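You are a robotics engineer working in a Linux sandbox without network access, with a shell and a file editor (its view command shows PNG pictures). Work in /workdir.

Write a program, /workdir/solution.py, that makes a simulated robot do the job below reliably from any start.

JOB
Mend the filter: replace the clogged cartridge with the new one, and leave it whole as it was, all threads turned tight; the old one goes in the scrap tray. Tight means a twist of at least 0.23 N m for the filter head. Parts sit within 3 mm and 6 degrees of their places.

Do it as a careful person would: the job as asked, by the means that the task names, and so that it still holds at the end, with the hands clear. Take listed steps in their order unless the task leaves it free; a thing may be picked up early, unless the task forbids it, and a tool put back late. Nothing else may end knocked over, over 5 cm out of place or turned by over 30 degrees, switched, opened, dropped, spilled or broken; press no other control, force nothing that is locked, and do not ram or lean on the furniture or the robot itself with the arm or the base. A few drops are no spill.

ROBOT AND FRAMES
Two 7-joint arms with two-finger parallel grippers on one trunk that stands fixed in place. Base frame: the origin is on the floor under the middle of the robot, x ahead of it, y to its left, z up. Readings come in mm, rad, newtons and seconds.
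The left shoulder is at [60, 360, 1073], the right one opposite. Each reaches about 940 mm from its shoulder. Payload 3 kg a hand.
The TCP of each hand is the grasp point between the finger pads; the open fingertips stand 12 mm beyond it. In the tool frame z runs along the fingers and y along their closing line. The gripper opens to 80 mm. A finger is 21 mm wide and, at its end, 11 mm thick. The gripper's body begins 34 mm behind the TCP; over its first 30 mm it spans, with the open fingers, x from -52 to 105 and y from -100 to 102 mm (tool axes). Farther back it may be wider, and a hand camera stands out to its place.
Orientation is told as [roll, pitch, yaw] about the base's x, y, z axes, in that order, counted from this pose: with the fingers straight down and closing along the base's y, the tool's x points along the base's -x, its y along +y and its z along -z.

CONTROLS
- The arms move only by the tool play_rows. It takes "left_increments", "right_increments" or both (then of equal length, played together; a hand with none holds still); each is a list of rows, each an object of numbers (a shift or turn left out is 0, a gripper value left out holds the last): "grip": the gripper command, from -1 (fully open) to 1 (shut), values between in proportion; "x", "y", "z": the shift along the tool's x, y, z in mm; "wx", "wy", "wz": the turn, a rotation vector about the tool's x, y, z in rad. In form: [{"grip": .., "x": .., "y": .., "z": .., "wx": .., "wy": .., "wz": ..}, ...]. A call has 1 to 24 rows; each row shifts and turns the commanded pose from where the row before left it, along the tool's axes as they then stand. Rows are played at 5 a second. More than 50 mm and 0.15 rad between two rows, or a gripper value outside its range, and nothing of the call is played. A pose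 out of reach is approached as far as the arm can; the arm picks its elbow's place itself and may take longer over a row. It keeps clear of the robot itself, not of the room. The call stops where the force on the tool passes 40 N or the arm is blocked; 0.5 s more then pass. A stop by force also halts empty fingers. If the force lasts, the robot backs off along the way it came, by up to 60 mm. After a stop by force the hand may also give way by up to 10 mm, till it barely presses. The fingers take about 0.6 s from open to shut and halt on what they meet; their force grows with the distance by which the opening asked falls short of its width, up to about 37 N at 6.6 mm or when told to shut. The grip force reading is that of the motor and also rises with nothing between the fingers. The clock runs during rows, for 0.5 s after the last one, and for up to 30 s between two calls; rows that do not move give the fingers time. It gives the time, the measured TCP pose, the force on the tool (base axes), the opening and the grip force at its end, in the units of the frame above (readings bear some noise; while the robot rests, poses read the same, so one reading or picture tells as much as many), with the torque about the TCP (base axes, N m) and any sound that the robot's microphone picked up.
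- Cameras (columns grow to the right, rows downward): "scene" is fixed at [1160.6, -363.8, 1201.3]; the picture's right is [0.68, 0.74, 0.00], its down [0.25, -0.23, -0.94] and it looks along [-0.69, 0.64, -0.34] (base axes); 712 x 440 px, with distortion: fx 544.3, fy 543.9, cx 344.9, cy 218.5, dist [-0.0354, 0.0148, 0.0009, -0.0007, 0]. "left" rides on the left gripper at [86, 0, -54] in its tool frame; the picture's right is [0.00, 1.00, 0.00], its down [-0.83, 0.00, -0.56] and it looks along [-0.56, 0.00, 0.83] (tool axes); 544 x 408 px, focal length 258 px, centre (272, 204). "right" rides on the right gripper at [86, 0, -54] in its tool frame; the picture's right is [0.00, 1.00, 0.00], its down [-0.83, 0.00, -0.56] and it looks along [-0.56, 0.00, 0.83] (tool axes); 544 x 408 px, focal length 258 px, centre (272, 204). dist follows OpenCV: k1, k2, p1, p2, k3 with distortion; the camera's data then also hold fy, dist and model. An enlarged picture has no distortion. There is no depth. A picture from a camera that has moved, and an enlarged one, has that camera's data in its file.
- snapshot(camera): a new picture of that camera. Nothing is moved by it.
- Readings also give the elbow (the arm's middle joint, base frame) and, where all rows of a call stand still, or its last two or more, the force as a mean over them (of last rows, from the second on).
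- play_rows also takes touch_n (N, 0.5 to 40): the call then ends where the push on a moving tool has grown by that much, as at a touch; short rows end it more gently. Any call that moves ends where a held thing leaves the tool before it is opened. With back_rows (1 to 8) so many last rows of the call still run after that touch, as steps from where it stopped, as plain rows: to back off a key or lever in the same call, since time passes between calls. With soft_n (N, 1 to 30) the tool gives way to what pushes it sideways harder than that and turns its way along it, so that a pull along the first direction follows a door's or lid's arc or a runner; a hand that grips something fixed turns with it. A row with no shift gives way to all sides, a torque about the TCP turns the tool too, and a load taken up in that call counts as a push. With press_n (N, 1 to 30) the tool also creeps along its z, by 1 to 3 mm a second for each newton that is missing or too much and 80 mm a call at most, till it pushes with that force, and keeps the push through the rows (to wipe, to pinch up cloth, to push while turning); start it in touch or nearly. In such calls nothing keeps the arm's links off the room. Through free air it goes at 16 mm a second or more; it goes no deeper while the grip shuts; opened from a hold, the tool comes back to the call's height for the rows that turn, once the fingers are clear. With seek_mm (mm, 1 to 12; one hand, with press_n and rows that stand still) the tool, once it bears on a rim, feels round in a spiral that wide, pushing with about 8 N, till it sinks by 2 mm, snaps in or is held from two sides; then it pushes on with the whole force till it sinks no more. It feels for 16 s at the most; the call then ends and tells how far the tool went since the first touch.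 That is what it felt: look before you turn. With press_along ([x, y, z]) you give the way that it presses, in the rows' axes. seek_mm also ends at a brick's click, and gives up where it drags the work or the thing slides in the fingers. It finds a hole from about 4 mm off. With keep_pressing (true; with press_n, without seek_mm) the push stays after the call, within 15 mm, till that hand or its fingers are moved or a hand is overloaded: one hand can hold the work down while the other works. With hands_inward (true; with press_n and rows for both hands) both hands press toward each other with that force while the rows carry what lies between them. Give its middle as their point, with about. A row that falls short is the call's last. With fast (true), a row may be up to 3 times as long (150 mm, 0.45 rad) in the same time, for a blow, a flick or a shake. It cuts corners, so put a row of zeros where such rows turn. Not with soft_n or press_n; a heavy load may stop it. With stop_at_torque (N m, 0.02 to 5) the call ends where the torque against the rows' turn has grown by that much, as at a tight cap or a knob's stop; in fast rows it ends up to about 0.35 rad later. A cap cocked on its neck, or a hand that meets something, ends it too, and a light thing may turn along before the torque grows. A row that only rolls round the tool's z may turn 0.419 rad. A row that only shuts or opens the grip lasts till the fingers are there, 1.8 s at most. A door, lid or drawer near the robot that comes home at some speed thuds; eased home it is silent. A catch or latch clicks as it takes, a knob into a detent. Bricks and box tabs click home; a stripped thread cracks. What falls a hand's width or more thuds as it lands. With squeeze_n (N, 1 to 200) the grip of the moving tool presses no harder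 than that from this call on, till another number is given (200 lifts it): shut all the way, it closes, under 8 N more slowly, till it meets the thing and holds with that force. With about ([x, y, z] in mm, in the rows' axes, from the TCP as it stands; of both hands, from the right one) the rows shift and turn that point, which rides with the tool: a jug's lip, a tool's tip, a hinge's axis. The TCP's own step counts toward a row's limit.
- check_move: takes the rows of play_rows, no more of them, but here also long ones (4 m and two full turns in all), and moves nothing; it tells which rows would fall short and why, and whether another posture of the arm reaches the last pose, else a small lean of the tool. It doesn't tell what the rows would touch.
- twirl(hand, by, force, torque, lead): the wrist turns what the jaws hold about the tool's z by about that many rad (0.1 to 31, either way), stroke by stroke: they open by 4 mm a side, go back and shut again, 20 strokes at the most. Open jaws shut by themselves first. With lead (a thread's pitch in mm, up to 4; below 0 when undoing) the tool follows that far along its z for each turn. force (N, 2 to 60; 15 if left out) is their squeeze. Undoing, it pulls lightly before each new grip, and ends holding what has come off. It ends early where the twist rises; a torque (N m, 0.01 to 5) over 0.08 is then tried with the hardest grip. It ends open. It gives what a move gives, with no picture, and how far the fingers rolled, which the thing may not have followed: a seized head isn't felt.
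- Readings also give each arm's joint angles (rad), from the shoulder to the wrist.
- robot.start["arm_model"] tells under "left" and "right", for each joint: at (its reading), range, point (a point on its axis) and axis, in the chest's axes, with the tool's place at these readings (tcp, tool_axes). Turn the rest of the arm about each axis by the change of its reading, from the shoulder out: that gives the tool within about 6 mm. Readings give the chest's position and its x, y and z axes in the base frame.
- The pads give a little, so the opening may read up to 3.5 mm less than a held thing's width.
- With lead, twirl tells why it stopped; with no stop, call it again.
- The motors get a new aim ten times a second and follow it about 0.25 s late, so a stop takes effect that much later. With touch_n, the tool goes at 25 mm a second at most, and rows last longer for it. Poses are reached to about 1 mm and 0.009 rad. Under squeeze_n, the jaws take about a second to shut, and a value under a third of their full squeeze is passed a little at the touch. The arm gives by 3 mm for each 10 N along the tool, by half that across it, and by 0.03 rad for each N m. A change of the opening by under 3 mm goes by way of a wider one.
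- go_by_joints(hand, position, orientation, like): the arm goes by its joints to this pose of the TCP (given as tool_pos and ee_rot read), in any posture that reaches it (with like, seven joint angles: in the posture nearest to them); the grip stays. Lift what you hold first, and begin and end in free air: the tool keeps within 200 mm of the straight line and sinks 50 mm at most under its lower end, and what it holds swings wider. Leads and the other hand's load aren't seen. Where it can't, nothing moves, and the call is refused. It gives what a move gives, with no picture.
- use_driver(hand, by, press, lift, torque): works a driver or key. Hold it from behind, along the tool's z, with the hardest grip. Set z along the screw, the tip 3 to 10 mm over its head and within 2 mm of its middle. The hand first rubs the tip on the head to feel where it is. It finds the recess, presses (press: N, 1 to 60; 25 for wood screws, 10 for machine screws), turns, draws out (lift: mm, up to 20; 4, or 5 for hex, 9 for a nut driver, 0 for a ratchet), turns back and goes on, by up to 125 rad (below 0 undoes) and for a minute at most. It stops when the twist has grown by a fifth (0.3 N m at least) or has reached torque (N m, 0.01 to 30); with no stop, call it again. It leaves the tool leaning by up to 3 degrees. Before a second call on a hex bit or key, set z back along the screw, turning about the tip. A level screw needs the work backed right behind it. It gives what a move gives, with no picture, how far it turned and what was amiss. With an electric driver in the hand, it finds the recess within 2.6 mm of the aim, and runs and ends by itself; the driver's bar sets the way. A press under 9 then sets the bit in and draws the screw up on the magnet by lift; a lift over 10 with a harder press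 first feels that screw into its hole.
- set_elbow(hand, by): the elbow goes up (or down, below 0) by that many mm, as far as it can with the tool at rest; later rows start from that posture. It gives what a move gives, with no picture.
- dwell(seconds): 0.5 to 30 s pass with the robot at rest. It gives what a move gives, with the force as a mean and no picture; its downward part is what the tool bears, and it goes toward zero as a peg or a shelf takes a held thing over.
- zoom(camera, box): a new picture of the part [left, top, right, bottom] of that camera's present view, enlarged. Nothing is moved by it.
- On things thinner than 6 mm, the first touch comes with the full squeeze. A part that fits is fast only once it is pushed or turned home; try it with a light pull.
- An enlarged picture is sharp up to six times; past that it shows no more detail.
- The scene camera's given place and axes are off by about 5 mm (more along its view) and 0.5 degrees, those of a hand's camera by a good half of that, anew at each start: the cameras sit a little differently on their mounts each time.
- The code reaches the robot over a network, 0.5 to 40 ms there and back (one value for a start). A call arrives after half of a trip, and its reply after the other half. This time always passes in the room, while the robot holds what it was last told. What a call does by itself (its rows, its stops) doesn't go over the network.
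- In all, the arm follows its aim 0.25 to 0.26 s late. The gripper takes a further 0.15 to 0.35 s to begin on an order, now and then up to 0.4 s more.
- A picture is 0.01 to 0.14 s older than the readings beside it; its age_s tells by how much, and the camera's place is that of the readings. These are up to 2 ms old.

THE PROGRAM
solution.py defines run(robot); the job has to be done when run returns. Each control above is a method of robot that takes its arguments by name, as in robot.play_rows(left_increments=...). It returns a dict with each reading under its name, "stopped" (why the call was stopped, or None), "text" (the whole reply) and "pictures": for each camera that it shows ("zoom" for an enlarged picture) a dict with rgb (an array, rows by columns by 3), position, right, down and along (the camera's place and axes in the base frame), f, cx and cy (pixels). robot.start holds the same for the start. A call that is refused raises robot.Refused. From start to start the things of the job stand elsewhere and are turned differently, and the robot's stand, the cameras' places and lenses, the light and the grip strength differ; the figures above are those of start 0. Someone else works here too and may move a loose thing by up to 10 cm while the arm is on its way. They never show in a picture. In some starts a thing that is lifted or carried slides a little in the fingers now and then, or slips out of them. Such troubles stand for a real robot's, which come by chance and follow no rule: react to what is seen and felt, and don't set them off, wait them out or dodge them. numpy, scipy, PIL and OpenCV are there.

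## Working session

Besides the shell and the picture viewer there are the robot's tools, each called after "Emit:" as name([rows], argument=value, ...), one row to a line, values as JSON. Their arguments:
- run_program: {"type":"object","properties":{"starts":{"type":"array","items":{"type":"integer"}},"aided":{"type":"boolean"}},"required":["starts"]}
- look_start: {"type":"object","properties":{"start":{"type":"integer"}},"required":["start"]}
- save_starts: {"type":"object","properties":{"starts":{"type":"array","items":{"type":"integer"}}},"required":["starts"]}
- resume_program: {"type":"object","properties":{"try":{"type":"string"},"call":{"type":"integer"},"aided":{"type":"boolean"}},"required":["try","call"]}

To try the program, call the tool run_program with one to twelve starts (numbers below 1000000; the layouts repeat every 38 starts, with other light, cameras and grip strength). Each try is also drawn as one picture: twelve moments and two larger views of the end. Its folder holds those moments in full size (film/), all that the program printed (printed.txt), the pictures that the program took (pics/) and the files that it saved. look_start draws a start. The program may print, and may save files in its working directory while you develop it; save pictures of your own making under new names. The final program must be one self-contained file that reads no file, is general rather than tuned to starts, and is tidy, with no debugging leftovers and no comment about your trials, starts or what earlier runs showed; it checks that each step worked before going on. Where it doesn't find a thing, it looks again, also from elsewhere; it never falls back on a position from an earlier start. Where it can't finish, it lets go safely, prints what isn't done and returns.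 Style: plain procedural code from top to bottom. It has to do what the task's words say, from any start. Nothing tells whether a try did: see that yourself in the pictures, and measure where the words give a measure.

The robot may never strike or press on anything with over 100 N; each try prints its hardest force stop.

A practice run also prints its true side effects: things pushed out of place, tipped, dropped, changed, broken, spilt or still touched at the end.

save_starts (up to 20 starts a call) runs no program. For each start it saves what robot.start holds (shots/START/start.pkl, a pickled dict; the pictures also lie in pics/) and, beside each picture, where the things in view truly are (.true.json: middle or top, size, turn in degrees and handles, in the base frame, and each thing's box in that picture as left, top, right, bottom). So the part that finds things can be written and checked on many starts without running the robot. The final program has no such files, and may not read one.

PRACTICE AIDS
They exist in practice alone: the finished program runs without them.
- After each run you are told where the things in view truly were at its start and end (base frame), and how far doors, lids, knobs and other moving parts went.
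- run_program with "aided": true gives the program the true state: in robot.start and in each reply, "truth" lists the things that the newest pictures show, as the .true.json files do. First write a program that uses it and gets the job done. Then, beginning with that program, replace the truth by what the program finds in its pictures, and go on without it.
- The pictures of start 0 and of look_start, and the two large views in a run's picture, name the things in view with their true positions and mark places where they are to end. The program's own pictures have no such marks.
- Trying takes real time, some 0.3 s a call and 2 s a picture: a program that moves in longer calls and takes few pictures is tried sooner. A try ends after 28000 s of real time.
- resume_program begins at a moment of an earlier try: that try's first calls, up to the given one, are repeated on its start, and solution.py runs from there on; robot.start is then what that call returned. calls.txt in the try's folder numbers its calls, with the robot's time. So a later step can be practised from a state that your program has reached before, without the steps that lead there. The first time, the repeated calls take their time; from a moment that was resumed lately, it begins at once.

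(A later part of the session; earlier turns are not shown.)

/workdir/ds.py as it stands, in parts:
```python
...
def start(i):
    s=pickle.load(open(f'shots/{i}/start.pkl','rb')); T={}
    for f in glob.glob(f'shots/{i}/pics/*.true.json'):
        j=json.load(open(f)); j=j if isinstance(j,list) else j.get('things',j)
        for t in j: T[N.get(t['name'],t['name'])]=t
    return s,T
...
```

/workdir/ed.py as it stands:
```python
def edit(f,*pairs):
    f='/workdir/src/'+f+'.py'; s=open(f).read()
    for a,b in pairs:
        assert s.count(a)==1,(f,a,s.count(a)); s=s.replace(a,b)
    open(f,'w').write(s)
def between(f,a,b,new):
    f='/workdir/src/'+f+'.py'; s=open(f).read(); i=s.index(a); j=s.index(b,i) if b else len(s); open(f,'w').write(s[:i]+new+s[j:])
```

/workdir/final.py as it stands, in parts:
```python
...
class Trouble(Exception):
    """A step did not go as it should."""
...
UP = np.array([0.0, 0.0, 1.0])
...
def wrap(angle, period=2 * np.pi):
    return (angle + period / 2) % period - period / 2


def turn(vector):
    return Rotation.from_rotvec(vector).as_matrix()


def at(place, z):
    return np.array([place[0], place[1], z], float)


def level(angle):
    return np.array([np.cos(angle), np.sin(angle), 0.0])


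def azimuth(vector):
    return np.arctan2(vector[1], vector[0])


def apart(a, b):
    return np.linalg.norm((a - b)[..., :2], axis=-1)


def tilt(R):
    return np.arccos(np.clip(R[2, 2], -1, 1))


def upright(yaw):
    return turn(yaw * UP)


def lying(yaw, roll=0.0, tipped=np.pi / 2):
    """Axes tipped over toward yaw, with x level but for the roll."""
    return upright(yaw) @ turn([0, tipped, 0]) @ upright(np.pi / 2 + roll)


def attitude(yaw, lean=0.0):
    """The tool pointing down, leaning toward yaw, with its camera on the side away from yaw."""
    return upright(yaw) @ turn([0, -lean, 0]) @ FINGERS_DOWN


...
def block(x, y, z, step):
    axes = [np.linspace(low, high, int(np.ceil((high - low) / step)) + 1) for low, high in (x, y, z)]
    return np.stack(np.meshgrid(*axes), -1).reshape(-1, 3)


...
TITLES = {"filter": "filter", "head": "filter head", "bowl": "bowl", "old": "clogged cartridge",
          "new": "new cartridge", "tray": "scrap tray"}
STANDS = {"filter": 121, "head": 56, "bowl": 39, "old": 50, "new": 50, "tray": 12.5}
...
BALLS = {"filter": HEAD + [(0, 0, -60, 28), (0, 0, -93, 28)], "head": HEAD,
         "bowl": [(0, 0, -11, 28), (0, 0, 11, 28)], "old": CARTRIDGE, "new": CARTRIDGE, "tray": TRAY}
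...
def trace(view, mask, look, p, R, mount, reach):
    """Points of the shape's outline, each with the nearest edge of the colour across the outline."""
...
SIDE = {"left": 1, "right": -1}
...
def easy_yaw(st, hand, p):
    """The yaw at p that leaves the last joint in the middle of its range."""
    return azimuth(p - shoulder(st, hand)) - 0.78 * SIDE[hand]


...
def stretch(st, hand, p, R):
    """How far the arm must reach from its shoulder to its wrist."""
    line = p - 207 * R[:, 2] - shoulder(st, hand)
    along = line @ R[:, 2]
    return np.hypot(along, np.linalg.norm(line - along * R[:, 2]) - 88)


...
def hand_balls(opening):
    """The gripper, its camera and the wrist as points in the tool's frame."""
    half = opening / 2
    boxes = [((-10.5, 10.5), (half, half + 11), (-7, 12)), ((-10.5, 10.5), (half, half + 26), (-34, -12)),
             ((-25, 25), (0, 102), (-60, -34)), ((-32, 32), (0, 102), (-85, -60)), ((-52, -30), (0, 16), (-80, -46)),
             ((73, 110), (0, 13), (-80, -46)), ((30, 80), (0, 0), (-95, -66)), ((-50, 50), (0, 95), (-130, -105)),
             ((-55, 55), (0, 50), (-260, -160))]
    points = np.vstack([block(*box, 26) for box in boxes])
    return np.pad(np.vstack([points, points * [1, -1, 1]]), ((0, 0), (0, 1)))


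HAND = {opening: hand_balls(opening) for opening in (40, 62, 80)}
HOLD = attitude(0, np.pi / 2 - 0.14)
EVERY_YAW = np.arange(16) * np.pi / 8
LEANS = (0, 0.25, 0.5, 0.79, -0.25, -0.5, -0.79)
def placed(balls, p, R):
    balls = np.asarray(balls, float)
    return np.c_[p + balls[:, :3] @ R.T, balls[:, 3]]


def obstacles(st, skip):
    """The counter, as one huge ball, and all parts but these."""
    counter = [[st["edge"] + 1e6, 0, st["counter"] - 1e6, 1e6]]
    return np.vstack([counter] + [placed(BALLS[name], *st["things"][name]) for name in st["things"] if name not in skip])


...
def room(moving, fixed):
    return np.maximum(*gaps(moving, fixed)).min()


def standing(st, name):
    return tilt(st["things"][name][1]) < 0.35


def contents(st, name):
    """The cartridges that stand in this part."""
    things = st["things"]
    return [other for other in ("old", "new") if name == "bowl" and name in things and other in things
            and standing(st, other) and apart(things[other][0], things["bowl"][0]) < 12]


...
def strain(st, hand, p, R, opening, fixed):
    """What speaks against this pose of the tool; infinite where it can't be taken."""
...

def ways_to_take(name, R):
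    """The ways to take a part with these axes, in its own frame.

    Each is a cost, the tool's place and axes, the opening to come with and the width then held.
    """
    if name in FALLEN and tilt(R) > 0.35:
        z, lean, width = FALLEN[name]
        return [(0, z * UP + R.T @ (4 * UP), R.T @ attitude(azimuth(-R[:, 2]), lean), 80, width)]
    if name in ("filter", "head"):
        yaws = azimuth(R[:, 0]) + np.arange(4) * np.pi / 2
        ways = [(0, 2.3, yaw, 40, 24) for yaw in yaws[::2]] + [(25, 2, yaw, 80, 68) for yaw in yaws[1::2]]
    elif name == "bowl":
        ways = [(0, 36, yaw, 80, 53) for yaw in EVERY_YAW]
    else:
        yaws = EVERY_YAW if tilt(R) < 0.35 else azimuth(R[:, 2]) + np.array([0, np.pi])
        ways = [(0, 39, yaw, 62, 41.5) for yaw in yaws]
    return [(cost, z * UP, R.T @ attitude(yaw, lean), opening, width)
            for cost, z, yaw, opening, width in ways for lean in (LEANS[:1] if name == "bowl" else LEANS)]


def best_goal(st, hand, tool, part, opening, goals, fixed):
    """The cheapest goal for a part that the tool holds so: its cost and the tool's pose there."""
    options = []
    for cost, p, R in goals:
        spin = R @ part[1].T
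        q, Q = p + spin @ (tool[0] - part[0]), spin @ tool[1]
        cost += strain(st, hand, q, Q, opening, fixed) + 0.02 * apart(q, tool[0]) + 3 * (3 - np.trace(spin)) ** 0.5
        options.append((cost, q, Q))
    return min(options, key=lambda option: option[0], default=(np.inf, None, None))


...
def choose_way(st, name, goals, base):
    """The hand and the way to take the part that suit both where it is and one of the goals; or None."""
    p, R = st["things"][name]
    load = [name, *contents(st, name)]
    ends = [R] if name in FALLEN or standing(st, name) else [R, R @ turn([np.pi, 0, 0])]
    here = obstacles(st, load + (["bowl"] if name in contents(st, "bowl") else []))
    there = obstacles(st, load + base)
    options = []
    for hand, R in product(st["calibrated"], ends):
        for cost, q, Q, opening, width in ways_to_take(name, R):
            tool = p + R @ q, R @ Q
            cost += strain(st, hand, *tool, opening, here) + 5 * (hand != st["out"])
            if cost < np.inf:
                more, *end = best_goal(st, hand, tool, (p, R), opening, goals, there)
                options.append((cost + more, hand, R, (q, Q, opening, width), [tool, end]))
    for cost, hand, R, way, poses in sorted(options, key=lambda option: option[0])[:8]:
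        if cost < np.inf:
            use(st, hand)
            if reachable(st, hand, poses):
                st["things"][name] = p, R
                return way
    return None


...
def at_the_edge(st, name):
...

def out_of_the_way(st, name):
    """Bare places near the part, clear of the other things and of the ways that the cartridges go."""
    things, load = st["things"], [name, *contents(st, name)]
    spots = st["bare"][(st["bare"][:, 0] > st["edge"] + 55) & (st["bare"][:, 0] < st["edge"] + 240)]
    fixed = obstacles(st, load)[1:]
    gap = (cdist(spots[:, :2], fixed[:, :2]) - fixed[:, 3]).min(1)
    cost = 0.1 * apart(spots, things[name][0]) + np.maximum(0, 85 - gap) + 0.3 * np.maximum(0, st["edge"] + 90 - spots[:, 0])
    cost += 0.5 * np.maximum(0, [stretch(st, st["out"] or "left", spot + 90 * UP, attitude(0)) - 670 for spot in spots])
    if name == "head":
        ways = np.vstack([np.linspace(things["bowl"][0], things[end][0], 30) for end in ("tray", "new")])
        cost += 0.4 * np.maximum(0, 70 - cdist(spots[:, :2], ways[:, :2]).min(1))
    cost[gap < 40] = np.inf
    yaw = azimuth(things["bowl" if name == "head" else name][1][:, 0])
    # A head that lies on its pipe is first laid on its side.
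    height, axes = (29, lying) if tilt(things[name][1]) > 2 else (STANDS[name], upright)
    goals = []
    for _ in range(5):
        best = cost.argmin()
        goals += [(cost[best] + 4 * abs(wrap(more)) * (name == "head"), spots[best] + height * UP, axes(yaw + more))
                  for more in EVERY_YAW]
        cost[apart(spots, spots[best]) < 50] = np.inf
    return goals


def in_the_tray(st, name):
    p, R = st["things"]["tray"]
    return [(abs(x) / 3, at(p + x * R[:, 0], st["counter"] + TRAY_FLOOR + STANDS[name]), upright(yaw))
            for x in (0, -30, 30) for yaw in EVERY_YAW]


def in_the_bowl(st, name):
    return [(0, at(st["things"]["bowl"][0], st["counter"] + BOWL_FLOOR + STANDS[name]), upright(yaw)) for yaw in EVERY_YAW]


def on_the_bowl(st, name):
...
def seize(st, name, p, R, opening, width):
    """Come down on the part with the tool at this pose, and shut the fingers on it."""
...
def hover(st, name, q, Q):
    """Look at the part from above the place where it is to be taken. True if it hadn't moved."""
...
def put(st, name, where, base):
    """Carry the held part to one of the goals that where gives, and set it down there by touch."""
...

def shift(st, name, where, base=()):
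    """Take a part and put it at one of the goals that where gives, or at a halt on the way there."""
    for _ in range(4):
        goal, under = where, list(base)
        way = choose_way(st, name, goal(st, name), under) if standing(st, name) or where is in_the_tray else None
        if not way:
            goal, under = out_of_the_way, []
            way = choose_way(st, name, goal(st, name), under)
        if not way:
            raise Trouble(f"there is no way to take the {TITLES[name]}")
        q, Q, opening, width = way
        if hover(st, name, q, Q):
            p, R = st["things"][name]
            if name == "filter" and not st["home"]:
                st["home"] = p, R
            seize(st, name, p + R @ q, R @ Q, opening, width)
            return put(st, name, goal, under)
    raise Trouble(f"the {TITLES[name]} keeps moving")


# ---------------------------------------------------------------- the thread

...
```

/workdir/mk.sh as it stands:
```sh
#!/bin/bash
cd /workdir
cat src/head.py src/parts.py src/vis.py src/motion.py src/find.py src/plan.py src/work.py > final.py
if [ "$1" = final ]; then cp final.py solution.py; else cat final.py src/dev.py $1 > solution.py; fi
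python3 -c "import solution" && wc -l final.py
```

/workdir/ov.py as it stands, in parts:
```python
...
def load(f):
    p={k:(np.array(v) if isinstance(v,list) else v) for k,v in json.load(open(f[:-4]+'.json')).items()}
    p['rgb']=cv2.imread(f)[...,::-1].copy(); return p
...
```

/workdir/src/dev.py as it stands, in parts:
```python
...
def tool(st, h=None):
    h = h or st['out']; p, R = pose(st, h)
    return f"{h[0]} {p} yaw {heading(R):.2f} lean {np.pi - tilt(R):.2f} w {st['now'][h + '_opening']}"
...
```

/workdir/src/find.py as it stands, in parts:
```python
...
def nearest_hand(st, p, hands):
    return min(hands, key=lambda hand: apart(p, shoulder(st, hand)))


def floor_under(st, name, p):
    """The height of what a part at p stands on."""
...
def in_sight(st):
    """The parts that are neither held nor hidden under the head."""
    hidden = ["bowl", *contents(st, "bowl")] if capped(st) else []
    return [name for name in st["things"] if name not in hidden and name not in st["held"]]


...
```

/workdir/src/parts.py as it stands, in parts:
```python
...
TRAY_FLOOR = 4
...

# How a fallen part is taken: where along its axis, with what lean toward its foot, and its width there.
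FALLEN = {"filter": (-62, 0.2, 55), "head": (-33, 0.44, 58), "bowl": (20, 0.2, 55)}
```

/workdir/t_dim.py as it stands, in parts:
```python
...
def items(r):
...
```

```bash
cd /workdir && cat runs/019_start24/out.txt | cut -c1-190; ls runs/019_start24; cat runs/019_start23/printed.txt
```

```text
   0.0  survey 
   0.0   first_sight counter 772.5 tray [666.7 -33.3 785. ] err [-10.3 -11.3  -7. ] dyaw 5.0 tilt 0/0 <<<< | filter [701.6 145.2 893.5] err [-1.4  3.2 -7.5] dyaw -73.0 tilt 0/0 <<<< | new [5
  38.0   calibrate left counter 779.9 mount [-2.6 -0.1 -0.3] [ 0.  -0.2 -0. ] [702.3 142.3 900.9] err [-0.7  0.3 -0.1] dyaw 0.5 tilt 0/0 [0.82, 0.82] [3s]
  41.5   front_edge 482.25956383965774 
  43.4   front_edge 484.25956383965774 
  46.7   locate #5 new [546.4  39.3 829.9] err [-0.6  0.3 -0.1] tilt 0/0 [1.0] 
  48.6   locate #6 tray [674.8 -20.7 792.4] err [-2.2  1.3  0.4] dyaw 0.0 tilt 0/0 [0.84] 
  52.3  survey bare 4141 scene [-1.9  1.2 -6.3] 
  52.3  shift filter at_the_edge
  57.9   locate #8 filter [702.6 142.9 900.9] err [-0.4  0.9 -0.1] dyaw -0.1 tilt 0/0 [0.85] 
  67.4   seize filter l [702.8 143.1 905. ] yaw -1.87 lean 0.00 w 23.7 dz 1.8 
  67.4   route to [531.3 -89.7 903.2] n 22 z [17, 17, 40, 40, 40, 40, 40, 17] 
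  74.7   slide #11 filter [531.5 -91.  916.4] err [0.4 0.1 1.4] dyaw -0.2 tilt 0/1 True True [-0.4 -0.1  0.1] [ 0.1 -0.6  0. ] 
  77.7   release l [532.  -89.6 904.8] yaw -1.87 lean 0.01 w 23.7 ['filter [531.9 -89.9 902.5]']
  81.9   locate #12 filter [529.9 -89.5 900.9] err [-0.1  0.5 -0.1] dyaw -0.6 tilt 0/0 [0.82] 
  96.9  calibrate right counter 779.9 mount [-0.3 -1.  -5.9] [-0. -0.  0.] [530.1 -90.9 900.9] err [ 0.1 -0.9 -0.1] dyaw 0.7 tilt 0/0 [0.82, 0.82] [5s]
  96.9  clamp filter
 119.9   locate #16 filter [530.  -91.1 900.9] err [ 0.  -1.1 -0.1] dyaw 0.4 tilt 0/0 [0.82] 
 127.7   locate #18 filter [530.  -92.2 900.9] err [ 0.  -1.3 -0.1] dyaw 1.3 tilt 0/0 [0.84] 
 138.1  clamp l [527.1 -91.2 824.1] yaw 0.00 lean 1.42 w 55.2 elbows 418 
 138.1  undo_thread 
 268.0  undo_thread r [530.5 -91.5 928.3] yaw 2.86 lean 0.00 w 24.2 turned 91 
 273.9  route to [ 604.2 -179.6  838.2] n 10 z [119, 119, 92, 17] 
 279.3  slide #20 head [ 603.8 -178.8  852.4] err [ 0.7 -0.7  0.4] dyaw -0.2 tilt 0/1 True True [-0.5 -0.2  1.2] [ 0.1  0.  -0.6] 
 284.9  release r [ 604.2 -180.4  838.4] yaw 1.67 lean 0.01 w 24.2 ['head [ 604.2 -180.8  836.1]']
 288.8  locate #21 head [ 603.2 -180.8  835.9] err [ 0.2 -0.8 -0.1] dyaw 0.4 tilt 0/0 [0.81] 
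 288.8  shift old in_the_tray
 305.7   locate #22 old [529.5 -93.3 834.9] err [-0.5 -1.3 -0.1] tilt 0/0 [0.99] 
 317.9   seize old r [530.  -93.4 874.1] yaw 0.40 lean 0.00 w 40.9 dz 0.2 
 317.9   route to [675.2 -20.7 873.1] n 13 z [88, 88, 36, 36, 36] 
 324.5   slide #25 old [674.3 -21.5 869.7] err [-0.7 -0.5 -0.3] tilt 0/0 True True [-0.4 -0.5  0.6] [ 0.4  3.5 -0.4] 
 324.5   locate #25 tray [674.3 -23.7 792.4] err [-2.7 -1.7  0.4] dyaw 0.3 tilt 0/0 [0.79] 
 330.4   release r [675.  -24.6 873.3] yaw 0.30 lean 0.01 w 40.9 ['old [674.7 -24.5 834.1]']
 334.6   locate #26 old [675.2 -24.7 833.9] err [-0.8 -0.7 -0.1] tilt 0/0 [1.0] 
 334.6  shift new in_the_bowl
 341.2   locate #27 new [546.5  38.2 829.9] err [-0.5 -0.8 -0.1] tilt 0/0 [1.0] 
 351.3   seize new r [546.4  38.2 868.9] yaw 0.78 lean 0.00 w 40.6 dz 0.0 
 351.3   route to [530.1 -91.4 873.9] n 12 z [12, 12, 88, 87] 
 356.3   slide #30 new [529.9 -91.3 922.5] err [-0.1 -0.3 -0.5] tilt 0/0 True True [ 0.1  0.2 -0.3] [-0.   1.8  0.1] 
 356.3   locate #30 bowl [529.3 -94.6 818.9] err [-0.7 -1.6 -0.1] tilt 0/0 [0.54] 
 364.9   release r [530.2 -94.6 874. ] yaw 0.79 lean 0.00 w 40.6 ['new [530.3 -94.5 835. ]']
 369.5   locate #31 new [530.3 -94.8 834.9] err [ 0.3 -0.8 -0.1] tilt 0/0 [1.0] 
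 369.5   locate #31 bowl [529.7 -94.9 818.9] err [-0.3 -1.9 -0.1] tilt 0/0 [0.57] 
 369.5  shift head on_the_bowl
 376.9   locate #32 head [ 603.2 -181.   835.9] err [ 0.2 -1.  -0.1] dyaw 0.7 tilt 0/0 [0.79] 
 386.5   seize head r [ 603.6 -181.4  838.3] yaw 1.69 lean 0.01 w 23.8 dz 0.1 
 386.5   route to [529.6 -95.4 911.2] n 17 z [-55, -55, -55, -45, 46, 46] 
 393.5   slide #35 head [529.5 -93.3 955.2] err [-0.4 -1.3  0.2] dyaw 0.5 tilt 0/0 True True [ 0.5  0.  -0.7] [0.  0.4 0.2] 
 393.5   locate #35 bowl [530.7 -94.6 818.9] err [ 0.7 -1.6 -0.1] tilt 0/0 [0.47] 
 401.1   release r [530.8 -94.4 910.9] yaw 1.31 lean 0.01 w 23.8 ['head [530.9 -93.9 908.6]']
 405.3   locate #36 head [531.2 -94.2 907.9] err [ 0.1 -1.3 -1.1] dyaw 0.2 tilt 0/0 [0.8] 
 405.3  clamp head
 419.6   locate #37 head [531.  -94.2 908.2] err [-0.  -1.3 -0.8] dyaw -0.3 tilt 0/0 [0.83] 
 431.4   locate #39 head [530.9 -95.1 908.1] err [-0.2 -1.2 -0.9] dyaw 0.1 tilt 0/0 [0.85] 
 440.3  clamp l [527.9 -94.  824.4] yaw -0.00 lean 1.43 w 54.9 elbows 419 
 440.3  tighten_thread turned 2.0 z 908.6
 457.2   seek r [534.4 -93.5 911.3] yaw 1.28 lean 0.02 w 23.7 turned 0.5
 603.7   STOP stopped in row 18 (right hand): the torque grew by the amount asked; the commanded pose is now the measured one
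 603.7   twist -1.60 True T -0.14 turned 18.5 z 901.2 
 620.9   nip_up True T 0.42 turned 0.7 
 620.9  tighten_thread True elbows 404 torque 0.42 z 901.1 turned 0.7 
 620.9  release r [531.2 -94.2 903.4] yaw 1.29 lean 0.00 w 24.0 ['head [531.9 -91.7 901.1]']
 631.3  shift filter back_home
 644.6   locate #40 filter [530.7 -93.5 900.9] err [-0.3  0.5 -0.1] dyaw -0.8 tilt 0/0 [0.84] 
 653.8   seize filter l [531.1 -94.4 904.8] yaw -1.85 lean 0.01 w 24.2 dz 1.6 
 653.8   route to [702.5 142.1 903.2] n 23 z [17, 17, 40, 17, 17, 17, 17, 16] 
 661.0   slide #43 filter [702.8 143.3 917.4] err [0.6 0.3 1.4] dyaw 0.1 tilt 0/1 True True [ 0.1  1.1 -0.5] [-0.1 -0.4 -1.2] 
 665.4   release l [702.6 141.2 904.9] yaw -1.87 lean 0.01 w 24.2 ['filter [702.8 142.  902.6]']
 669.7   locate #44 filter [702.  142.8 900.9] err [ 0.   0.8 -0.1] dyaw 0.6 tilt 0/0 [0.86] 
 669.7  look_over 
 677.0   locate #45 tray [674.8 -24.9 792.4] err [-2.2 -2.9  0.4] dyaw 0.2 tilt 0/0 [0.86] 
 678.2   locate #46 old [675.  -24.9 833.9] err [-1.  -0.9 -0.1] tilt 0/0 [1.0] 
 684.7   locate #47 filter [700.7 142.9 900.9] err [-1.3  0.9 -0.1] dyaw 0.7 tilt 0/0 [0.82] 
 687.8  END cpu 28 pics 48 bowl [702.0, 142.0, 819.0] y-112.0 t0 | new [531.0, -94.0, 835.0] y35.0 t0 | head [702.0, 142.0, 879.0] y-107.0 t0 | tray [677.0, -22.0, 792.0] y-140.0 t0 | old [6
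calls.txt
film
film.png
log.pkl
out.txt
pics
printed.txt
solution.py
verbose.txt
Looking again, since a part slipped out of the fingers
Looking again, since a part slipped out of the fingers
Looking again, since a part slipped out of the fingers
Looking again, since a part slipped out of the fingers
```

```bash
cd /workdir && cat lib.py | head -40; ls shots/0 shots/0/pics; python3 - <<'E'
import json
d=json.load(open('/workdir/shots/0/pics/000_scene.true.json')); print(json.dumps(d)[:1500])
E
nproc; free -g
```

```text
import numpy as np, cv2, json
from scipy.spatial.transform import Rotation as Rot
R0=np.diag([-1.,1.,-1.])
def rot_of(rpy): return Rot.from_euler('xyz',rpy).as_matrix()@R0
def rpy_of(R): return Rot.from_matrix(R@R0.T).as_euler('xyz')
def Rz(a): return Rot.from_rotvec([0,0,a]).as_matrix()
def Ry(a): return Rot.from_rotvec([0,a,0]).as_matrix()
def Rx(a): return Rot.from_rotvec([a,0,0]).as_matrix()
def project(pic,P):
    d=np.atleast_2d(P)-pic['position']
    x=d@pic['right']/(d@pic['along']); y=d@pic['down']/(d@pic['along'])
    if 'dist' in pic:
        k1,k2,p1,p2,k3=pic['dist']; r2=x*x+y*y; g=1+k1*r2+k2*r2*r2+k3*r2**3
        x,y=x*g+2*p1*x*y+p2*(r2+2*x*x), y*g+p1*(r2+2*y*y)+2*p2*x*y
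    return np.stack([pic['cx']+pic['f']*x,pic['cy']+pic.get('fy',pic['f'])*y],1)
def pose(r,h): return np.array(r[h+'_tool_pos'],float),rot_of(r[h+'_ee_rot'])
def rows_to(p0,R0_,p1,R1,step=45,turn=0.14,grip=None,n=None):
    rv=Rot.from_matrix(R0_.T@R1).as_rotvec()
    n=n or max(1,int(np.ceil(max(np.linalg.norm(p1-p0)/step,np.linalg.norm(rv)/turn))))
    rows=[]
    for i in range(n):
        R=R0_@Rot.from_rotvec(rv*i/n).as_matrix()
        d=R.T@(p1-p0)/n
        row=dict(zip(['x','y','z','wx','wy','wz'],map(float,[*d,*(rv/n)])))
        if grip is not None: row['grip']=grip
        rows.append(row)
    return rows
S={}
def upd(r):
    S['r']=r
    return r
def move(robot,h,p,R=None,step=45,turn=0.14,grip=None,**kw):
    p0,Ra=pose(S['r'],h)
    rows=rows_to(p0,Ra,np.array(p,float),Ra if R is None else R,step,turn,grip)
    for i in range(0,len(rows),24):
        r=upd(robot.play_rows(**{h+'_increments':rows[i:i+24]},**kw))
        if r['stopped']: print('STOPPED',r['stopped']); break
    return r
def brief(r,h):
    return ' '.join(f"{k}={r.get(h+'_'+k)}" for k in ['tool_pos','ee_rot','force','moment','opening','finger_force','joint angles'])+f" t={r['clock']} stopped={r['stopped']}"
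shots/0:
pics
start.pkl

shots/0/pics:
000_left.json
000_left.png
000_left.true.json
000_right.json
000_right.png
000_right.true.json
000_scene.json
000_scene.png
000_scene.true.json
{"time_s": 0.0, "things": [{"name": "filter bowl", "centre": [656.0, 282.0, 819.0], "size": [56.0, 56.0, 78.0], "yaw": -55.0, "tilt": 0, "foot_top_z": [780.0, 858.0], "box": [408, 256, 444, 297]}, {"name": "new cartridge", "centre": [811.0, 323.0, 830.0], "size": [42.0, 42.0, 100.0], "yaw": -14.0, "tilt": 0, "foot_top_z": [780.0, 880.0], "box": [507, 250, 543, 322]}, {"name": "filter head", "centre": [656.0, 282.0, 879.0], "size": [68.0, 58.0, 68.0], "yaw": -55.0, "tilt": 0, "foot_top_z": [845.0, 913.0], "box": [409, 209, 446, 261]}, {"name": "tray", "top": [710.0, -15.0, 784.0], "size": [134.0, 94.0], "yaw": 0.0}, {"name": "scrap tray", "centre": [710.0, -15.0, 792.0], "size": [140.0, 100.0, 25.0], "yaw": 0.0, "tilt": 0, "foot_top_z": [780.0, 805.0], "box": [245, 328, 372, 421]}]}
2
               total        used        free      shared  buff/cache   available
Mem:               3           0           3           0           0           3
Swap:              0           0           0
```

```bash
cd /workdir && cat > t_plan.py <<'E'
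import pickle,sys,json,glob,time,numpy as np,collections
import final as F
from final import *
import kin
np.set_printoptions(precision=0,suppress=True,linewidth=200)
EDGES={}
def layout(n):
    T={}
    for f in glob.glob(f'shots/{n}/pics/*.true.json'):
        for t in json.load(open(f))['things']: T[t['name']]=t
    return T
exec(open('src/edges.py').read())
class Robot:
    def __init__(s,start): s.start=start
def state(n):
    d=pickle.load(open(f'shots/{n}/start.pkl','rb')); d.pop('pictures'); T=layout(n)
    edge=EDGE[n]
    st=dict(robot=Robot(d),now=d,counter=780.,edge=edge,held={},out=None,holder=None,calibrated=['left','right'],opening=80,width=0,home=None,things={})
    st['bare']=np.array([(x,y,780.) for x in edge+np.arange(10,290,10) for y in np.arange(-500,501,10)])
    for k,nm in (('tray','scrap tray'),('filter','filter head'),('new','new cartridge')):
        st['things'][k]=at(T[nm]['centre'],780+STANDS[k]),upright(np.radians(T[nm]['yaw']))
    st['home']=st['things']['filter']
    return st
F.use=lambda st,hand: st.update(out=hand)
F.reachable=lambda st,hand,poses: True
def opened(st):
    g=min(at_the_edge(st,'filter'),key=lambda g:g[0]); p,R=g[1],st['things'].pop('filter')[1]
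    st['things'].update(head=(p,R),bowl=(at(p,819),R),old=(at(p,835),R))
    g=min(out_of_the_way(st,'head'),key=lambda g:g[0]); st['things']['head']=g[1:]
def fall(st,name,near,rng,spread=110):
    for _ in range(1000):
        p=near+np.r_[rng.uniform(-spread,spread,2),0]; yaw=rng.uniform(0,2*np.pi)
        if name in('filter','head'): z,R=(34,lying(yaw,np.pi/2)) if rng.random()<.6 else (29,lying(yaw,rng.uniform(-.55,.55)))
        else: z,R=(28 if name=='bowl' else 21),lying(yaw)
        b=placed(BALLS[name],at(p,780+z),R)
        if b[:,0].min()>st['edge']+10 and (cdist(b[:,:2],(o:=obstacles(st,[name])[1:])[:,:2])-b[:,3:]-o[:,3]).min()>0:
            st['things'][name]=at(p,780+z),R; return
if __name__=='__main__':
    rng=np.random.default_rng(0); name=sys.argv[1]; res=collections.Counter()
    for n in range(38):
      for rep in range(int(sys.argv[2])):
        st=state(n); t0=time.time()
        if name=='filter':
            g=min(at_the_edge(st,'filter'),key=lambda g:g[0]); a=rng.random()
            near=st['things']['filter'][0]*a+g[1]*(1-a)
        else:
            opened(st); near=st['things']['bowl'][0]+[50,0,0]
            if name!='old': st['things']['old']=in_the_tray(st,'old')[0][1:]
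        fall(st,name,near,rng)
        steps=[]
        for k in range(4):
            where={'old':in_the_tray}.get(name,at_the_edge)
            try: way,goal,under=F.plan_shift(st,name,where,['tray'] if name=='old' else [])
            except Trouble as e: steps.append('NONE'); break
            p,R=st['things'][name]; q,Q,opening,width=way; tool=(p+R@q,R@Q)
            c,e,E=best_goal(st,st['out'],tool,(p,R),opening,goal(st,name),obstacles(st,[name]+under))
            S=E@tool[1].T; st['things'][name]=e+S@(p-tool[0]),S@R
            steps.append(goal.__name__)
            if standing(st,name): break
        res[' '.join(steps)]+=1
        if 'NONE' in steps: print(n,steps,st['edge'],{k:(v[0][:2],round(azimuth(v[1][:,2]),1)) for k,v in st['things'].items()},f'{time.time()-t0:.1f}')
    print(res)
E
cat src/edges.py | cut -c1-400
python3 - <<'E'
from ed import *
between('work','def shift(st','# ---------------------------------------------------------------- the thread','''def plan_shift(st, name, where, base):
    """The way to take the part, the goals to put it at and what lies under these: where, or else a halt."""
    direct = [(where, list(base))] if standing(st, name) or where is in_the_tray else []
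    for goal, under in direct + [(out_of_the_way, [])]:
        way = choose_way(st, name, goal(st, name), under)
        if way:
            return way, goal, under
    raise Trouble(f"there is no way to take the {TITLES[name]}")


def shift(st, name, where, base=()):
    """Take a part and put it at one of the goals that where gives, or at a halt on the way there."""
    for _ in range(4):
        (q, Q, opening, width), goal, under = plan_shift(st, name, where, base)
        if hover(st, name, q, Q):
            p, R = st["things"][name]
            if name == "filter" and not st["home"]:
                st["home"] = p, R
            seize(st, name, p + R @ q, R @ Q, opening, width)
            return put(st, name, goal, under)
    raise Trouble(f"the {TITLES[name]} keeps moving")


''')
E
./mk.sh
```

```text
EDGES={(656, 282): 583, (769, 91): 583, (600, -10): 683, (686, 142): 533, (726, 118): 483, (729, 134): 633, (598, 243): 683, (749, 219): 633, (608, 208): 533, (755, 152): 633, (725, 3): 633, (844, 235): 683, (609, 274): 533, (692, -81): 633, (715, 68): 583, (668, 30): 583, (641, 243): 533, (636, 136): 533, (740, 115): 583, (750, 257): 583, (789, 53): 533, (709, -8): 483, (712, 133): 633, (671, 260
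EDGES.update({(600,-10):483,(598,243):533,(671,260):583,(751,68):533})
1284 final.py
```

```bash
cd /workdir && sed -i 's/    edge=EDGE\[n\]/    edge=float(EDGES[tuple(int(v) for v in T["filter bowl"]["centre"][:2])])/' t_plan.py && time timeout 550 python3 t_plan.py filter 2
```

```text
1 ['NONE'] 583.0 {'tray': (array([ 782., -110.]), np.float64(0.0)), 'filter': (array([758., 123.]), np.float64(1.5)), 'new': (array([858.,  28.]), np.float64(0.0))} 0.1
3 ['NONE'] 533.0 {'tray': (array([685., -90.]), np.float64(0.0)), 'filter': (array([751., 217.]), np.float64(0.1)), 'new': (array([692.,  42.]), np.float64(0.0))} 0.1
4 ['NONE'] 483.0 {'tray': (array([554.,  86.]), np.float64(0.0)), 'filter': (array([659., 175.]), np.float64(-0.5)), 'new': (array([577., 282.]), np.float64(0.0))} 0.1
5 ['NONE'] 633.0 {'tray': (array([760., -65.]), np.float64(0.0)), 'filter': (array([711.,  97.]), np.float64(-1.2)), 'new': (array([851., 203.]), np.float64(0.0))} 0.1
6 ['NONE'] 533.0 {'tray': (array([643.,  61.]), np.float64(0.0)), 'filter': (array([589., 229.]), np.float64(-1.4)), 'new': (array([686., 254.]), np.float64(0.0))} 0.1
7 ['NONE'] 633.0 {'tray': (array([760., -65.]), np.float64(0.0)), 'filter': (array([779., 165.]), np.float64(-3.1)), 'new': (array([704., 111.]), np.float64(0.0))} 0.1
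10 ['NONE'] 633.0 {'tray': (array([ 760., -215.]), np.float64(0.0)), 'filter': (array([788., 101.]), np.float64(3.0)), 'new': (array([867.,  11.]), np.float64(0.0))} 0.1
11 ['NONE'] 683.0 {'tray': (array([759.,  67.]), np.float64(0.0)), 'filter': (array([766., 228.]), np.float64(-1.4)), 'new': (array([907.,  47.]), np.float64(0.0))} 0.1
11 ['NONE'] 683.0 {'tray': (array([759.,  67.]), np.float64(0.0)), 'filter': (array([884., 146.]), np.float64(-3.1)), 'new': (array([907.,  47.]), np.float64(0.0))} 0.1
12 ['NONE'] 533.0 {'tray': (array([744., 139.]), np.float64(0.0)), 'filter': (array([648., 330.]), np.float64(-0.6)), 'new': (array([742., 325.]), np.float64(0.0))} 0.1
13 ['NONE'] 633.0 {'tray': (array([ 832., -115.]), np.float64(0.0)), 'filter': (array([727., -26.]), np.float64(-1.1)), 'new': (array([715.,  98.]), np.float64(0.0))} 0.1
13 ['NONE'] 633.0 {'tray': (array([ 832., -115.]), np.float64(0.0)), 'filter': (array([ 740., -122.]), np.float64(1.2)), 'new': (array([715.,  98.]), np.float64(0.0))} 0.1
17 ['NONE'] 533.0 {'tray': (array([660., -65.]), np.float64(0.0)), 'filter': (array([718.,  30.]), np.float64(0.0)), 'new': (array([767., 183.]), np.float64(0.0))} 0.1
18 ['NONE'] 583.0 {'tray': (array([ 710., -165.]), np.float64(0.0)), 'filter': (array([701., 155.]), np.float64(-1.5)), 'new': (array([662.,  16.]), np.float64(0.0))} 0.1
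18 ['NONE'] 583.0 {'tray': (array([ 710., -165.]), np.float64(0.0)), 'filter': (array([680., 142.]), np.float64(-1.9)), 'new': (array([662.,  16.]), np.float64(0.0))} 0.1
20 ['NONE'] 533.0 {'tray': (array([652.,   1.]), np.float64(0.0)), 'filter': (array([802., 144.]), np.float64(-2.0)), 'new': (array([743., 198.]), np.float64(0.0))} 0.1
21 ['NONE'] 483.0 {'tray': (array([ 610., -165.]), np.float64(0.0)), 'filter': (array([673.,  75.]), np.float64(1.6)), 'new': (array([595.,  68.]), np.float64(0.0))} 0.1
25 ['NONE'] 633.0 {'tray': (array([766.,  -8.]), np.float64(0.0)), 'filter': (array([803., 284.]), np.float64(2.9)), 'new': (array([719., 121.]), np.float64(0.0))} 0.1
25 ['NONE'] 633.0 {'tray': (array([766.,  -8.]), np.float64(0.0)), 'filter': (array([827., 204.]), np.float64(-2.2)), 'new': (array([719., 121.]), np.float64(0.0))} 0.1
26 ['NONE'] 583.0 {'tray': (array([765., -29.]), np.float64(0.0)), 'filter': (array([ 683., -133.]), np.float64(1.1)), 'new': (array([671.,  78.]), np.float64(0.0))} 0.1
26 ['NONE'] 583.0 {'tray': (array([765., -29.]), np.float64(0.0)), 'filter': (array([780., -94.]), np.float64(1.2)), 'new': (array([671.,  78.]), np.float64(0.0))} 0.1
27 ['NONE'] 583.0 {'tray': (array([710., -15.]), np.float64(0.0)), 'filter': (array([720., 101.]), np.float64(-1.1)), 'new': (array([762., 191.]), np.float64(0.0))} 0.1
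27 ['NONE'] 583.0 {'tray': (array([710., -15.]), np.float64(0.0)), 'filter': (array([715., 208.]), np.float64(0.4)), 'new': (array([762., 191.]), np.float64(0.0))} 0.1
28 ['NONE'] 583.0 {'tray': (array([710., -65.]), np.float64(0.0)), 'filter': (array([723.,  70.]), np.float64(-0.3)), 'new': (array([679., 135.]), np.float64(0.0))} 0.1
28 ['NONE'] 583.0 {'tray': (array([710., -65.]), np.float64(0.0)), 'filter': (array([751.,  19.]), np.float64(-1.5)), 'new': (array([679., 135.]), np.float64(0.0))} 0.1
29 ['NONE'] 483.0 {'tray': (array([ 630., -148.]), np.float64(0.0)), 'filter': (array([525., -71.]), np.float64(-2.7)), 'new': (array([557.,  76.]), np.float64(0.0))} 0.1
30 ['NONE'] 633.0 {'tray': (array([760., -65.]), np.float64(0.0)), 'filter': (array([697., 178.]), np.float64(2.8)), 'new': (array([733., 237.]), np.float64(0.0))} 0.1
31 ['NONE'] 533.0 {'tray': (array([ 660., -115.]), np.float64(0.0)), 'filter': (array([661., 129.]), np.float64(1.8)), 'new': (array([638.,  30.]), np.float64(0.0))} 0.1
32 ['NONE'] 583.0 {'tray': (array([661.,  -5.]), np.float64(0.0)), 'filter': (array([723., 158.]), np.float64(-1.2)), 'new': (array([824., 110.]), np.float64(0.0))} 0.1
33 ['NONE'] 583.0 {'tray': (array([647.,  80.]), np.float64(0.0)), 'filter': (array([740., -32.]), np.float64(-3.0)), 'new': (array([762.,  86.]), np.float64(0.0))} 0.1
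34 ['NONE'] 683.0 {'tray': (array([ 810., -215.]), np.float64(0.0)), 'filter': (array([ 834., -106.]), np.float64(-1.5)), 'new': (array([767.,  33.]), np.float64(0.0))} 0.1
34 ['NONE'] 683.0 {'tray': (array([ 810., -215.]), np.float64(0.0)), 'filter': (array([ 803., -113.]), np.float64(-1.8)), 'new': (array([767.,  33.]), np.float64(0.0))} 0.1
36 ['NONE'] 533.0 {'tray': (array([632.,  36.]), np.float64(0.0)), 'filter': (array([789.,  -1.]), np.float64(-1.6)), 'new': (array([655., 223.]), np.float64(0.0))} 0.1
37 ['NONE'] 583.0 {'tray': (array([710., -65.]), np.float64(0.0)), 'filter': (array([817., 106.]), np.float64(2.2)), 'new': (array([844., 177.]), np.float64(0.0))} 0.1
Counter({'out_of_the_way': 42, 'NONE': 34})
real	0m11.991s
user	0m11.921s
sys	0m0.229s
```

```bash
cd /workdir && for n in old new head bowl; do timeout 550 python3 t_plan.py $n 3 | tail -1; done
```

```text
Counter({'NONE': 83, 'in_the_tray': 31})
Counter({'NONE': 82, 'out_of_the_way': 32})
Counter({'NONE': 114})
Counter({'NONE': 91, 'out_of_the_way': 23})
```

```bash
cd /workdir && cat > t_why.py <<'E'
from t_plan import *
rng=np.random.default_rng(0)
for name in sys.argv[1:]:
  res=collections.Counter()
  for n in range(38):
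    for rep in range(2):
        st=state(n)
        if name=='filter':
            g=min(at_the_edge(st,'filter'),key=lambda g:g[0]); a=rng.random()
            near=st['things']['filter'][0]*a+g[1]*(1-a)
        else:
            opened(st); near=st['things']['bowl'][0]+[50,0,0]
            if name!='old': st['things']['old']=in_the_tray(st,'old')[0][1:]
        fall(st,name,near,rng)
        p,R=st['things'][name]; here=obstacles(st,[name])
        ends = [R] if name in FALLEN else [R, R @ turn([np.pi, 0, 0])]
        def ok(fixed): return [(h,R,w) for h in SIDE for R in ends for w in ways_to_take(name,R) if strain(st,h,p+R@w[1],R@w[2],w[3],fixed)<np.inf]
        goals=out_of_the_way(st,name)
        def put(ws,fixed): return any(best_goal(st,h,(p+R@w[1],R@w[2]),(p,R),w[3],goals,fixed)[0]<np.inf for h,R,w in ws)
        a,b=ok(here[:1]),ok(here)
        res['reach' if not a else 'no goal even alone' if not put(a,here[:1]) else 'crowded' if not b else 'crowded (other ways)' if not put(b,here[:1]) else 'goal crowded' if not put(b,here) else 'ok']+=1
  print(name,res)
E
python3 t_why.py filter old new head bowl
```

```text
filter Counter({'ok': 42, 'reach': 19, 'crowded': 10, 'goal crowded': 5})
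old Counter({'crowded': 36, 'ok': 21, 'crowded (other ways)': 16, 'no goal even alone': 3})
new Counter({'crowded': 25, 'crowded (other ways)': 25, 'ok': 21, 'no goal even alone': 3, 'goal crowded': 2})
head Counter({'no goal even alone': 60, 'reach': 16})
bowl Counter({'crowded': 41, 'ok': 18, 'goal crowded': 8, 'reach': 7, 'no goal even alone': 2})
```

```bash
cd /workdir && cp -r src src_bak1 && python3 - <<'E'
from ed import *
edit('parts',('''# How a fallen part is taken: where along its axis, with what lean toward its foot, and its width there.
FALLEN = {"filter": (-62, 0.2, 55), "head": (-33, 0.44, 58), "bowl": (20, 0.2, 55)}
''','''# How a fallen part is taken: the places along its axis, the opening to come with and its width there.
FALLEN = {"filter": ((-62, -35, -85), 80, 56), "head": ((-33, -42), 80, 58), "bowl": ((20, 0, -20), 80, 55),
          "old": ((0, 20, 39), 56, 41.5), "new": ((0, 20, 39), 56, 41.5)}
'''))
edit('head',('''def attitude(yaw''','''def righted(R, left):
    """Tipped axes raised by the shortest way until this much tilt is left."""
    return turn((left - tilt(R)) * level(azimuth(R[:, 2]) + np.pi / 2)) @ R


def attitude(yaw'''))
edit('plan',('''    boxes = [((-10.5, 10.5), (half, half + 11), (-7, 12)), ((-10.5, 10.5), (half, half + 26), (-34, -12)),
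''','''    tips = block((-10.5, 10.5), (half - 11, half + 11), (-7, 12), 11)
    boxes = [((-10.5, 10.5), (half, half + 26), (-34, -12)),
'''),('np.vstack([block(*box, 26) for box in boxes])','np.vstack([tips] + [block(*box, 26) for box in boxes])'),
('"""The gripper, its camera and the wrist as points in the tool\'s frame."""','"""The fingers with their sweep, the gripper, its camera and the wrist as points in the tool\'s frame."""'),
('''(40, 62, 80)}
''','''(40, 56, 62, 80)}
PALM = HAND[80][HAND[80][:, 2] <= -34]
'''))
between('plan','def ways_to_take','def best_goal','''def ways_to_take(name, R):
    """The ways to take a part with these axes.

    Each is a cost, the tool's place from the part's middle, its axes, the opening to come with and the width held.
    """
    if tilt(R) > 0.35:
        places, opening, width = FALLEN[name]
        holds = [(3 * k, z * R[:, 2] + 4 * UP, opening, width) for k, z in enumerate(places)]
        if name == "head" and abs(R[2, 0]) < 0.12:
            holds.append((0, 4 * R[:, 2] + 5 * UP, 80, 68))
        if name == "head" and abs(R[2, 0]) > 0.9:
            holds.append((0, 9 * R[:, 2], 40, 24))
        ways = [(cost, q, attitude(yaw, lean), opening, width) for cost, q, opening, width in holds
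                for yaw in azimuth(R[:, 2]) + np.array([0, np.pi]) for lean in LEANS]
        return [way for way in ways if room(placed(PALM, *way[1:3]), placed(BALLS[name], 0, R)) > 0]
    if name in ("filter", "head"):
        yaws = azimuth(R[:, 0]) + np.arange(4) * np.pi / 2
        holds = [(0, 2.3, yaw, 40, 24) for yaw in yaws[::2]] + [(25, 2, yaw, 80, 68) for yaw in yaws[1::2]]
    else:
        holds = [(0, 36, yaw, 80, 53) if name == "bowl" else (0, 39, yaw, 62, 41.5) for yaw in EVERY_YAW]
    return [(cost, z * UP, attitude(yaw, lean), opening, width)
            for cost, z, yaw, opening, width in holds for lean in (LEANS[:1] if name == "bowl" else LEANS)]


''')
edit('plan',('''[R] if name in FALLEN or standing(st, name) else [R, R @ turn([np.pi, 0, 0])]''','''[R, R @ turn([np.pi, 0, 0])] if name in ("old", "new") and not standing(st, name) else [R]'''),
('''product(st["calibrated"], ends)''','''product(st["calibrated"] if standing(st, name) else SIDE, ends)'''),
('tool = p + R @ q, R @ Q\n            cost += strain','tool = p + q, Q\n            cost += strain'))
between('plan','def out_of_the_way','def in_the_tray','''def open_places(st, name):
    """A few bare places near the part, clear of the other things and of their ways, each with a cost."""
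    things, load = st["things"], [name, *contents(st, name)]
    spots = st["bare"][(st["bare"][:, 0] > st["edge"] + 55) & (st["bare"][:, 0] < st["edge"] + 240)]
    fixed = obstacles(st, load)[1:]
    gap = (cdist(spots[:, :2], fixed[:, :2]) - fixed[:, 3]).min(1)
    cost = 0.1 * apart(spots, things[name][0]) + np.maximum(0, (85 if standing(st, name) else 130) - gap)
    cost += 0.3 * np.maximum(0, st["edge"] + 90 - spots[:, 0])
    cost += [0.5 * max(0, stretch(st, nearest_hand(st, spot, SIDE), spot + 90 * UP, attitude(0)) - 670) for spot in spots]
    for other in things:
        if other != name and not standing(st, other):
            cost += np.maximum(0, 200 - apart(spots, things[other][0]))
    if name == "head":
        behind = things["bowl"][0] + BEHIND
        ways = np.vstack([np.linspace(behind, things[end][0], 30) for end in ("tray", "new", "bowl")])
        cost += 0.6 * np.maximum(0, 70 - cdist(spots[:, :2], ways[:, :2]).min(1))
    cost[gap < 40] = np.inf
    places = []
    for _ in range(8):
        places.append((cost.min(), spots[cost.argmin()]))
        cost[apart(spots, places[-1][1]) < 55] = np.inf
    return places


def out_of_the_way(st, name):
    """Standing on an open place. A fallen head may be let go a little tilted, to settle by itself."""
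    R = st["things"]["bowl" if name == "head" else name][1]
    rests = [(4 * abs(wrap(yaw)) * (name == "head"), STANDS[name], upright(azimuth(R[:, 0]) + yaw)) for yaw in EVERY_YAW]
    if name == "head" and not standing(st, name):
        rests += [(20, 62, upright(yaw) @ righted(st["things"][name][1], 0.3)) for yaw in EVERY_YAW]
    return [(cost + more, spot + height * UP, axes) for cost, spot in open_places(st, name) for more, height, axes in rests]


def laid_ready(st, name):
    """Lying on an open place, turned so that a hand can stand it up from there."""
    p, R = st["things"][name]
    R, height = righted(R, np.pi / 2), 29 if tilt(R) > 2 else p[2] - floor_under(st, name, p)
    return [(cost, spot + height * UP, upright(easy_yaw(st, nearest_hand(st, spot, SIDE), spot) + more - azimuth(-R[:, 2])) @ R)
            for cost, spot in open_places(st, name) for more in np.arange(-1.5, 1.6, 0.5)]


''')
between('plan','def in_the_tray','def in_the_bowl','''def in_the_tray(st, name):
    (p, R), floor = st["things"]["tray"], st["counter"] + TRAY_FLOOR
    if standing(st, name):
        return [(abs(x) / 3, at(p + x * R[:, 0], floor + STANDS[name]), upright(yaw)) for x in (0, -30, 30) for yaw in EVERY_YAW]
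    axes = righted(st["things"][name][1], np.pi / 2)
    return [(0, at(p, floor + 21), upright(azimuth(R[:, 0]) - azimuth(axes[:, 2]) + flip) @ axes @ turn([end, 0, 0]))
            for flip, end in product((0, np.pi), repeat=2)]


''')
edit('plan',('''EVERY_YAW = np''','''BEHIND = np.array([66.0, 0, 0])
EVERY_YAW = np'''))
between('work','def plan_shift','def shift(','''def plan_shift(st, name, where, base):
    """The way to take the part, where to put it and what lies under it there: the goal, or else a halt."""
    goals = [(where, list(base))] if standing(st, name) or where is in_the_tray else []
    goals += [(out_of_the_way, [])] + [(laid_ready, [])] * (not standing(st, name))
    for goal, under in goals:
        way = choose_way(st, name, goal(st, name), under)
        if way:
            return way, goal, under
    return None


def in_the_way(st, name):
    """The standing part that is nearest to this one."""
    distance = {other: apart(st["things"][other][0], st["things"][name][0]) for other in in_sight(st)
                if other not in (name, "tray", *contents(st, "bowl")) and standing(st, other)}
    near = [other for other in sorted(distance, key=distance.get) if 15 < distance[other] < 180]
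    if not near:
        raise Trouble(f"there is no way to take the {TITLES[name]}")
    return near[0]


''')
s=open('t_plan.py').read()
s=s[:s.index("        for k in range(4):")]+'''        todo=name
        for k in range(7):
            where={'old':in_the_tray}.get(todo,out_of_the_way) if todo==name else out_of_the_way
            plan=F.plan_shift(st,todo,where,['tray'] if where is in_the_tray else [])
            if not plan:
                try:
                    assert todo==name; todo=in_the_way(st,name); continue
                except (Trouble,AssertionError): steps.append('NONE'); break
            way,goal,under=plan
            p,R=st['things'][todo]; q,Q,opening,width=way; tool=(p+q,Q); load=[todo,*contents(st,todo)]
            c,e,E=best_goal(st,st['out'],tool,(p,R),opening,goal(st,todo),obstacles(st,load+under))
            S=E@tool[1].T
            for o in load: st['things'][o]=e+S@(st['things'][o][0]-tool[0]),S@st['things'][o][1]
            steps.append(goal.__name__[:4] if todo==name else 'clear')
            if todo==name and (standing(st,name) or goal is in_the_tray): break
            todo=name
        else: steps.append('LOOP')
        res[' '.join(steps)]+=1
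        if len(sys.argv)>3 and ('NONE' in steps or 'LOOP' in steps): print(n,steps,st['edge'],{k:(v[0][:2],round(azimuth(v[1][:,2]),1),round(v[1][2,0],1)) for k,v in st['things'].items() if k in(name,'tray')},f'{time.time()-t0:.1f}')
    print(name,res.most_common())
'''
s=s.replace("        else: z,R=(28","        if name=='head' and rng.random()<.3: z,R=12,lying(yaw,0,2.32)\n        if name not in('filter','head'): z,R=(28")
open('t_plan.py','w').write(s)
E
./mk.sh; (for n in filter old new; do timeout 280 python3 t_plan.py $n 2; done > /tmp/a.txt &) ; for n in head bowl; do timeout 280 python3 t_plan.py $n 2; done; sleep 20; cat /tmp/a.txt
```

```text
1328 final.py
bowl [('laid out_', 26), ('out_', 23), ('laid laid laid laid laid laid laid LOOP', 7), ('clear out_', 5), ('clear clear NONE', 3), ('laid laid out_', 3), ('clear laid out_', 3), ('clear laid laid laid laid laid LOOP', 1), ('clear clear clear out_', 1), ('laid clear NONE', 1), ('clear NONE', 1), ('clear clear laid out_', 1), ('clear laid laid out_', 1)]
filter [('out_', 55), ('laid out_', 13), ('NONE', 4), ('clear out_', 3), ('clear NONE', 1)]
old [('in_t', 39), ('clear in_t', 21), ('NONE', 7), ('out_', 5), ('clear clear in_t', 3), ('laid out_', 1)]
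new [('out_', 41), ('laid out_', 14), ('clear out_', 12), ('NONE', 3), ('clear laid out_', 2), ('clear clear clear NONE', 2), ('clear clear laid out_', 1), ('clear clear NONE', 1)]/workdir/final.py:743: RuntimeWarning: invalid value encountered in scalar power
  cost += strain(st, hand, q, Q, opening, fixed) + 0.02 * apart(q, tool[0]) + 3 * (3 - np.trace(spin)) ** 0.5
/workdir/final.py:743: RuntimeWarning: invalid value encountered in scalar power
  cost += strain(st, hand, q, Q, opening, fixed) + 0.02 * apart(q, tool[0]) + 3 * (3 - np.trace(spin)) ** 0.5
/workdir/final.py:743: RuntimeWarning: invalid value encountered in scalar power
  cost += strain(st, hand, q, Q, opening, fixed) + 0.02 * apart(q, tool[0]) + 3 * (3 - np.trace(spin)) ** 0.5
/workdir/final.py:743: RuntimeWarning: invalid value encountered in scalar power
  cost += strain(st, hand, q, Q, opening, fixed) + 0.02 * apart(q, tool[0]) + 3 * (3 - np.trace(spin)) ** 0.5
/workdir/final.py:743: RuntimeWarning: invalid value encountered in scalar power
  cost += strain(st, hand, q, Q, opening, fixed) + 0.02 * apart(q, tool[0]) + 3 * (3 - np.trace(spin)) ** 0.5
```

```bash
cd /workdir && python3 - <<'E'
from ed import *
edit('plan',('3 * (3 - np.trace(spin)) ** 0.5','3 * abs(3 - np.trace(spin)) ** 0.5'))
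E
./mk.sh; (timeout 500 python3 t_plan.py bowl 1 v > /tmp/a.txt &) ; timeout 500 python3 -u t_plan.py head 1 v;  cat /tmp/a.txt
```

```text
1328 final.py
7 ['clear', 'clear', 'clear', 'NONE'] 633.0 {'tray': (array([760., -65.]), np.float64(0.0), np.float64(0.0)), 'head': (array([787.,  29.]), np.float64(-3.0), np.float64(-0.1))} 8.9
12 ['clear', 'clear', 'NONE'] 533.0 {'tray': (array([744., 139.]), np.float64(0.0), np.float64(0.0)), 'head': (array([611., 110.]), np.float64(-2.3), np.float64(-0.1))} 5.7
27 ['clear', 'clear', 'clear', 'laid', 'LOOP'] 583.0 {'tray': (array([710., -15.]), np.float64(0.0), np.float64(0.0)), 'head': (array([813., 400.]), np.float64(0.9), np.float64(1.0))} 8.3
33 ['laid', 'laid', 'laid', 'laid', 'laid', 'laid', 'laid', 'LOOP'] 583.0 {'tray': (array([647.,  80.]), np.float64(0.0), np.float64(0.0)), 'head': (array([783., -90.]), np.float64(-0.5), np.float64(1.0))} 4.7
34 ['clear', 'clear', 'NONE'] 683.0 {'tray': (array([ 810., -215.]), np.float64(0.0), np.float64(0.0)), 'head': (array([844., -37.]), np.float64(1.2), np.float64(1.0))} 4.1
head [('laid out_', 14), ('out_', 11), ('clear laid out_', 6), ('clear clear NONE', 2), ('clear clear clear NONE', 1), ('clear out_', 1), ('clear clear clear laid LOOP', 1), ('clear clear out_', 1), ('laid laid laid laid laid laid laid LOOP', 1)]
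```

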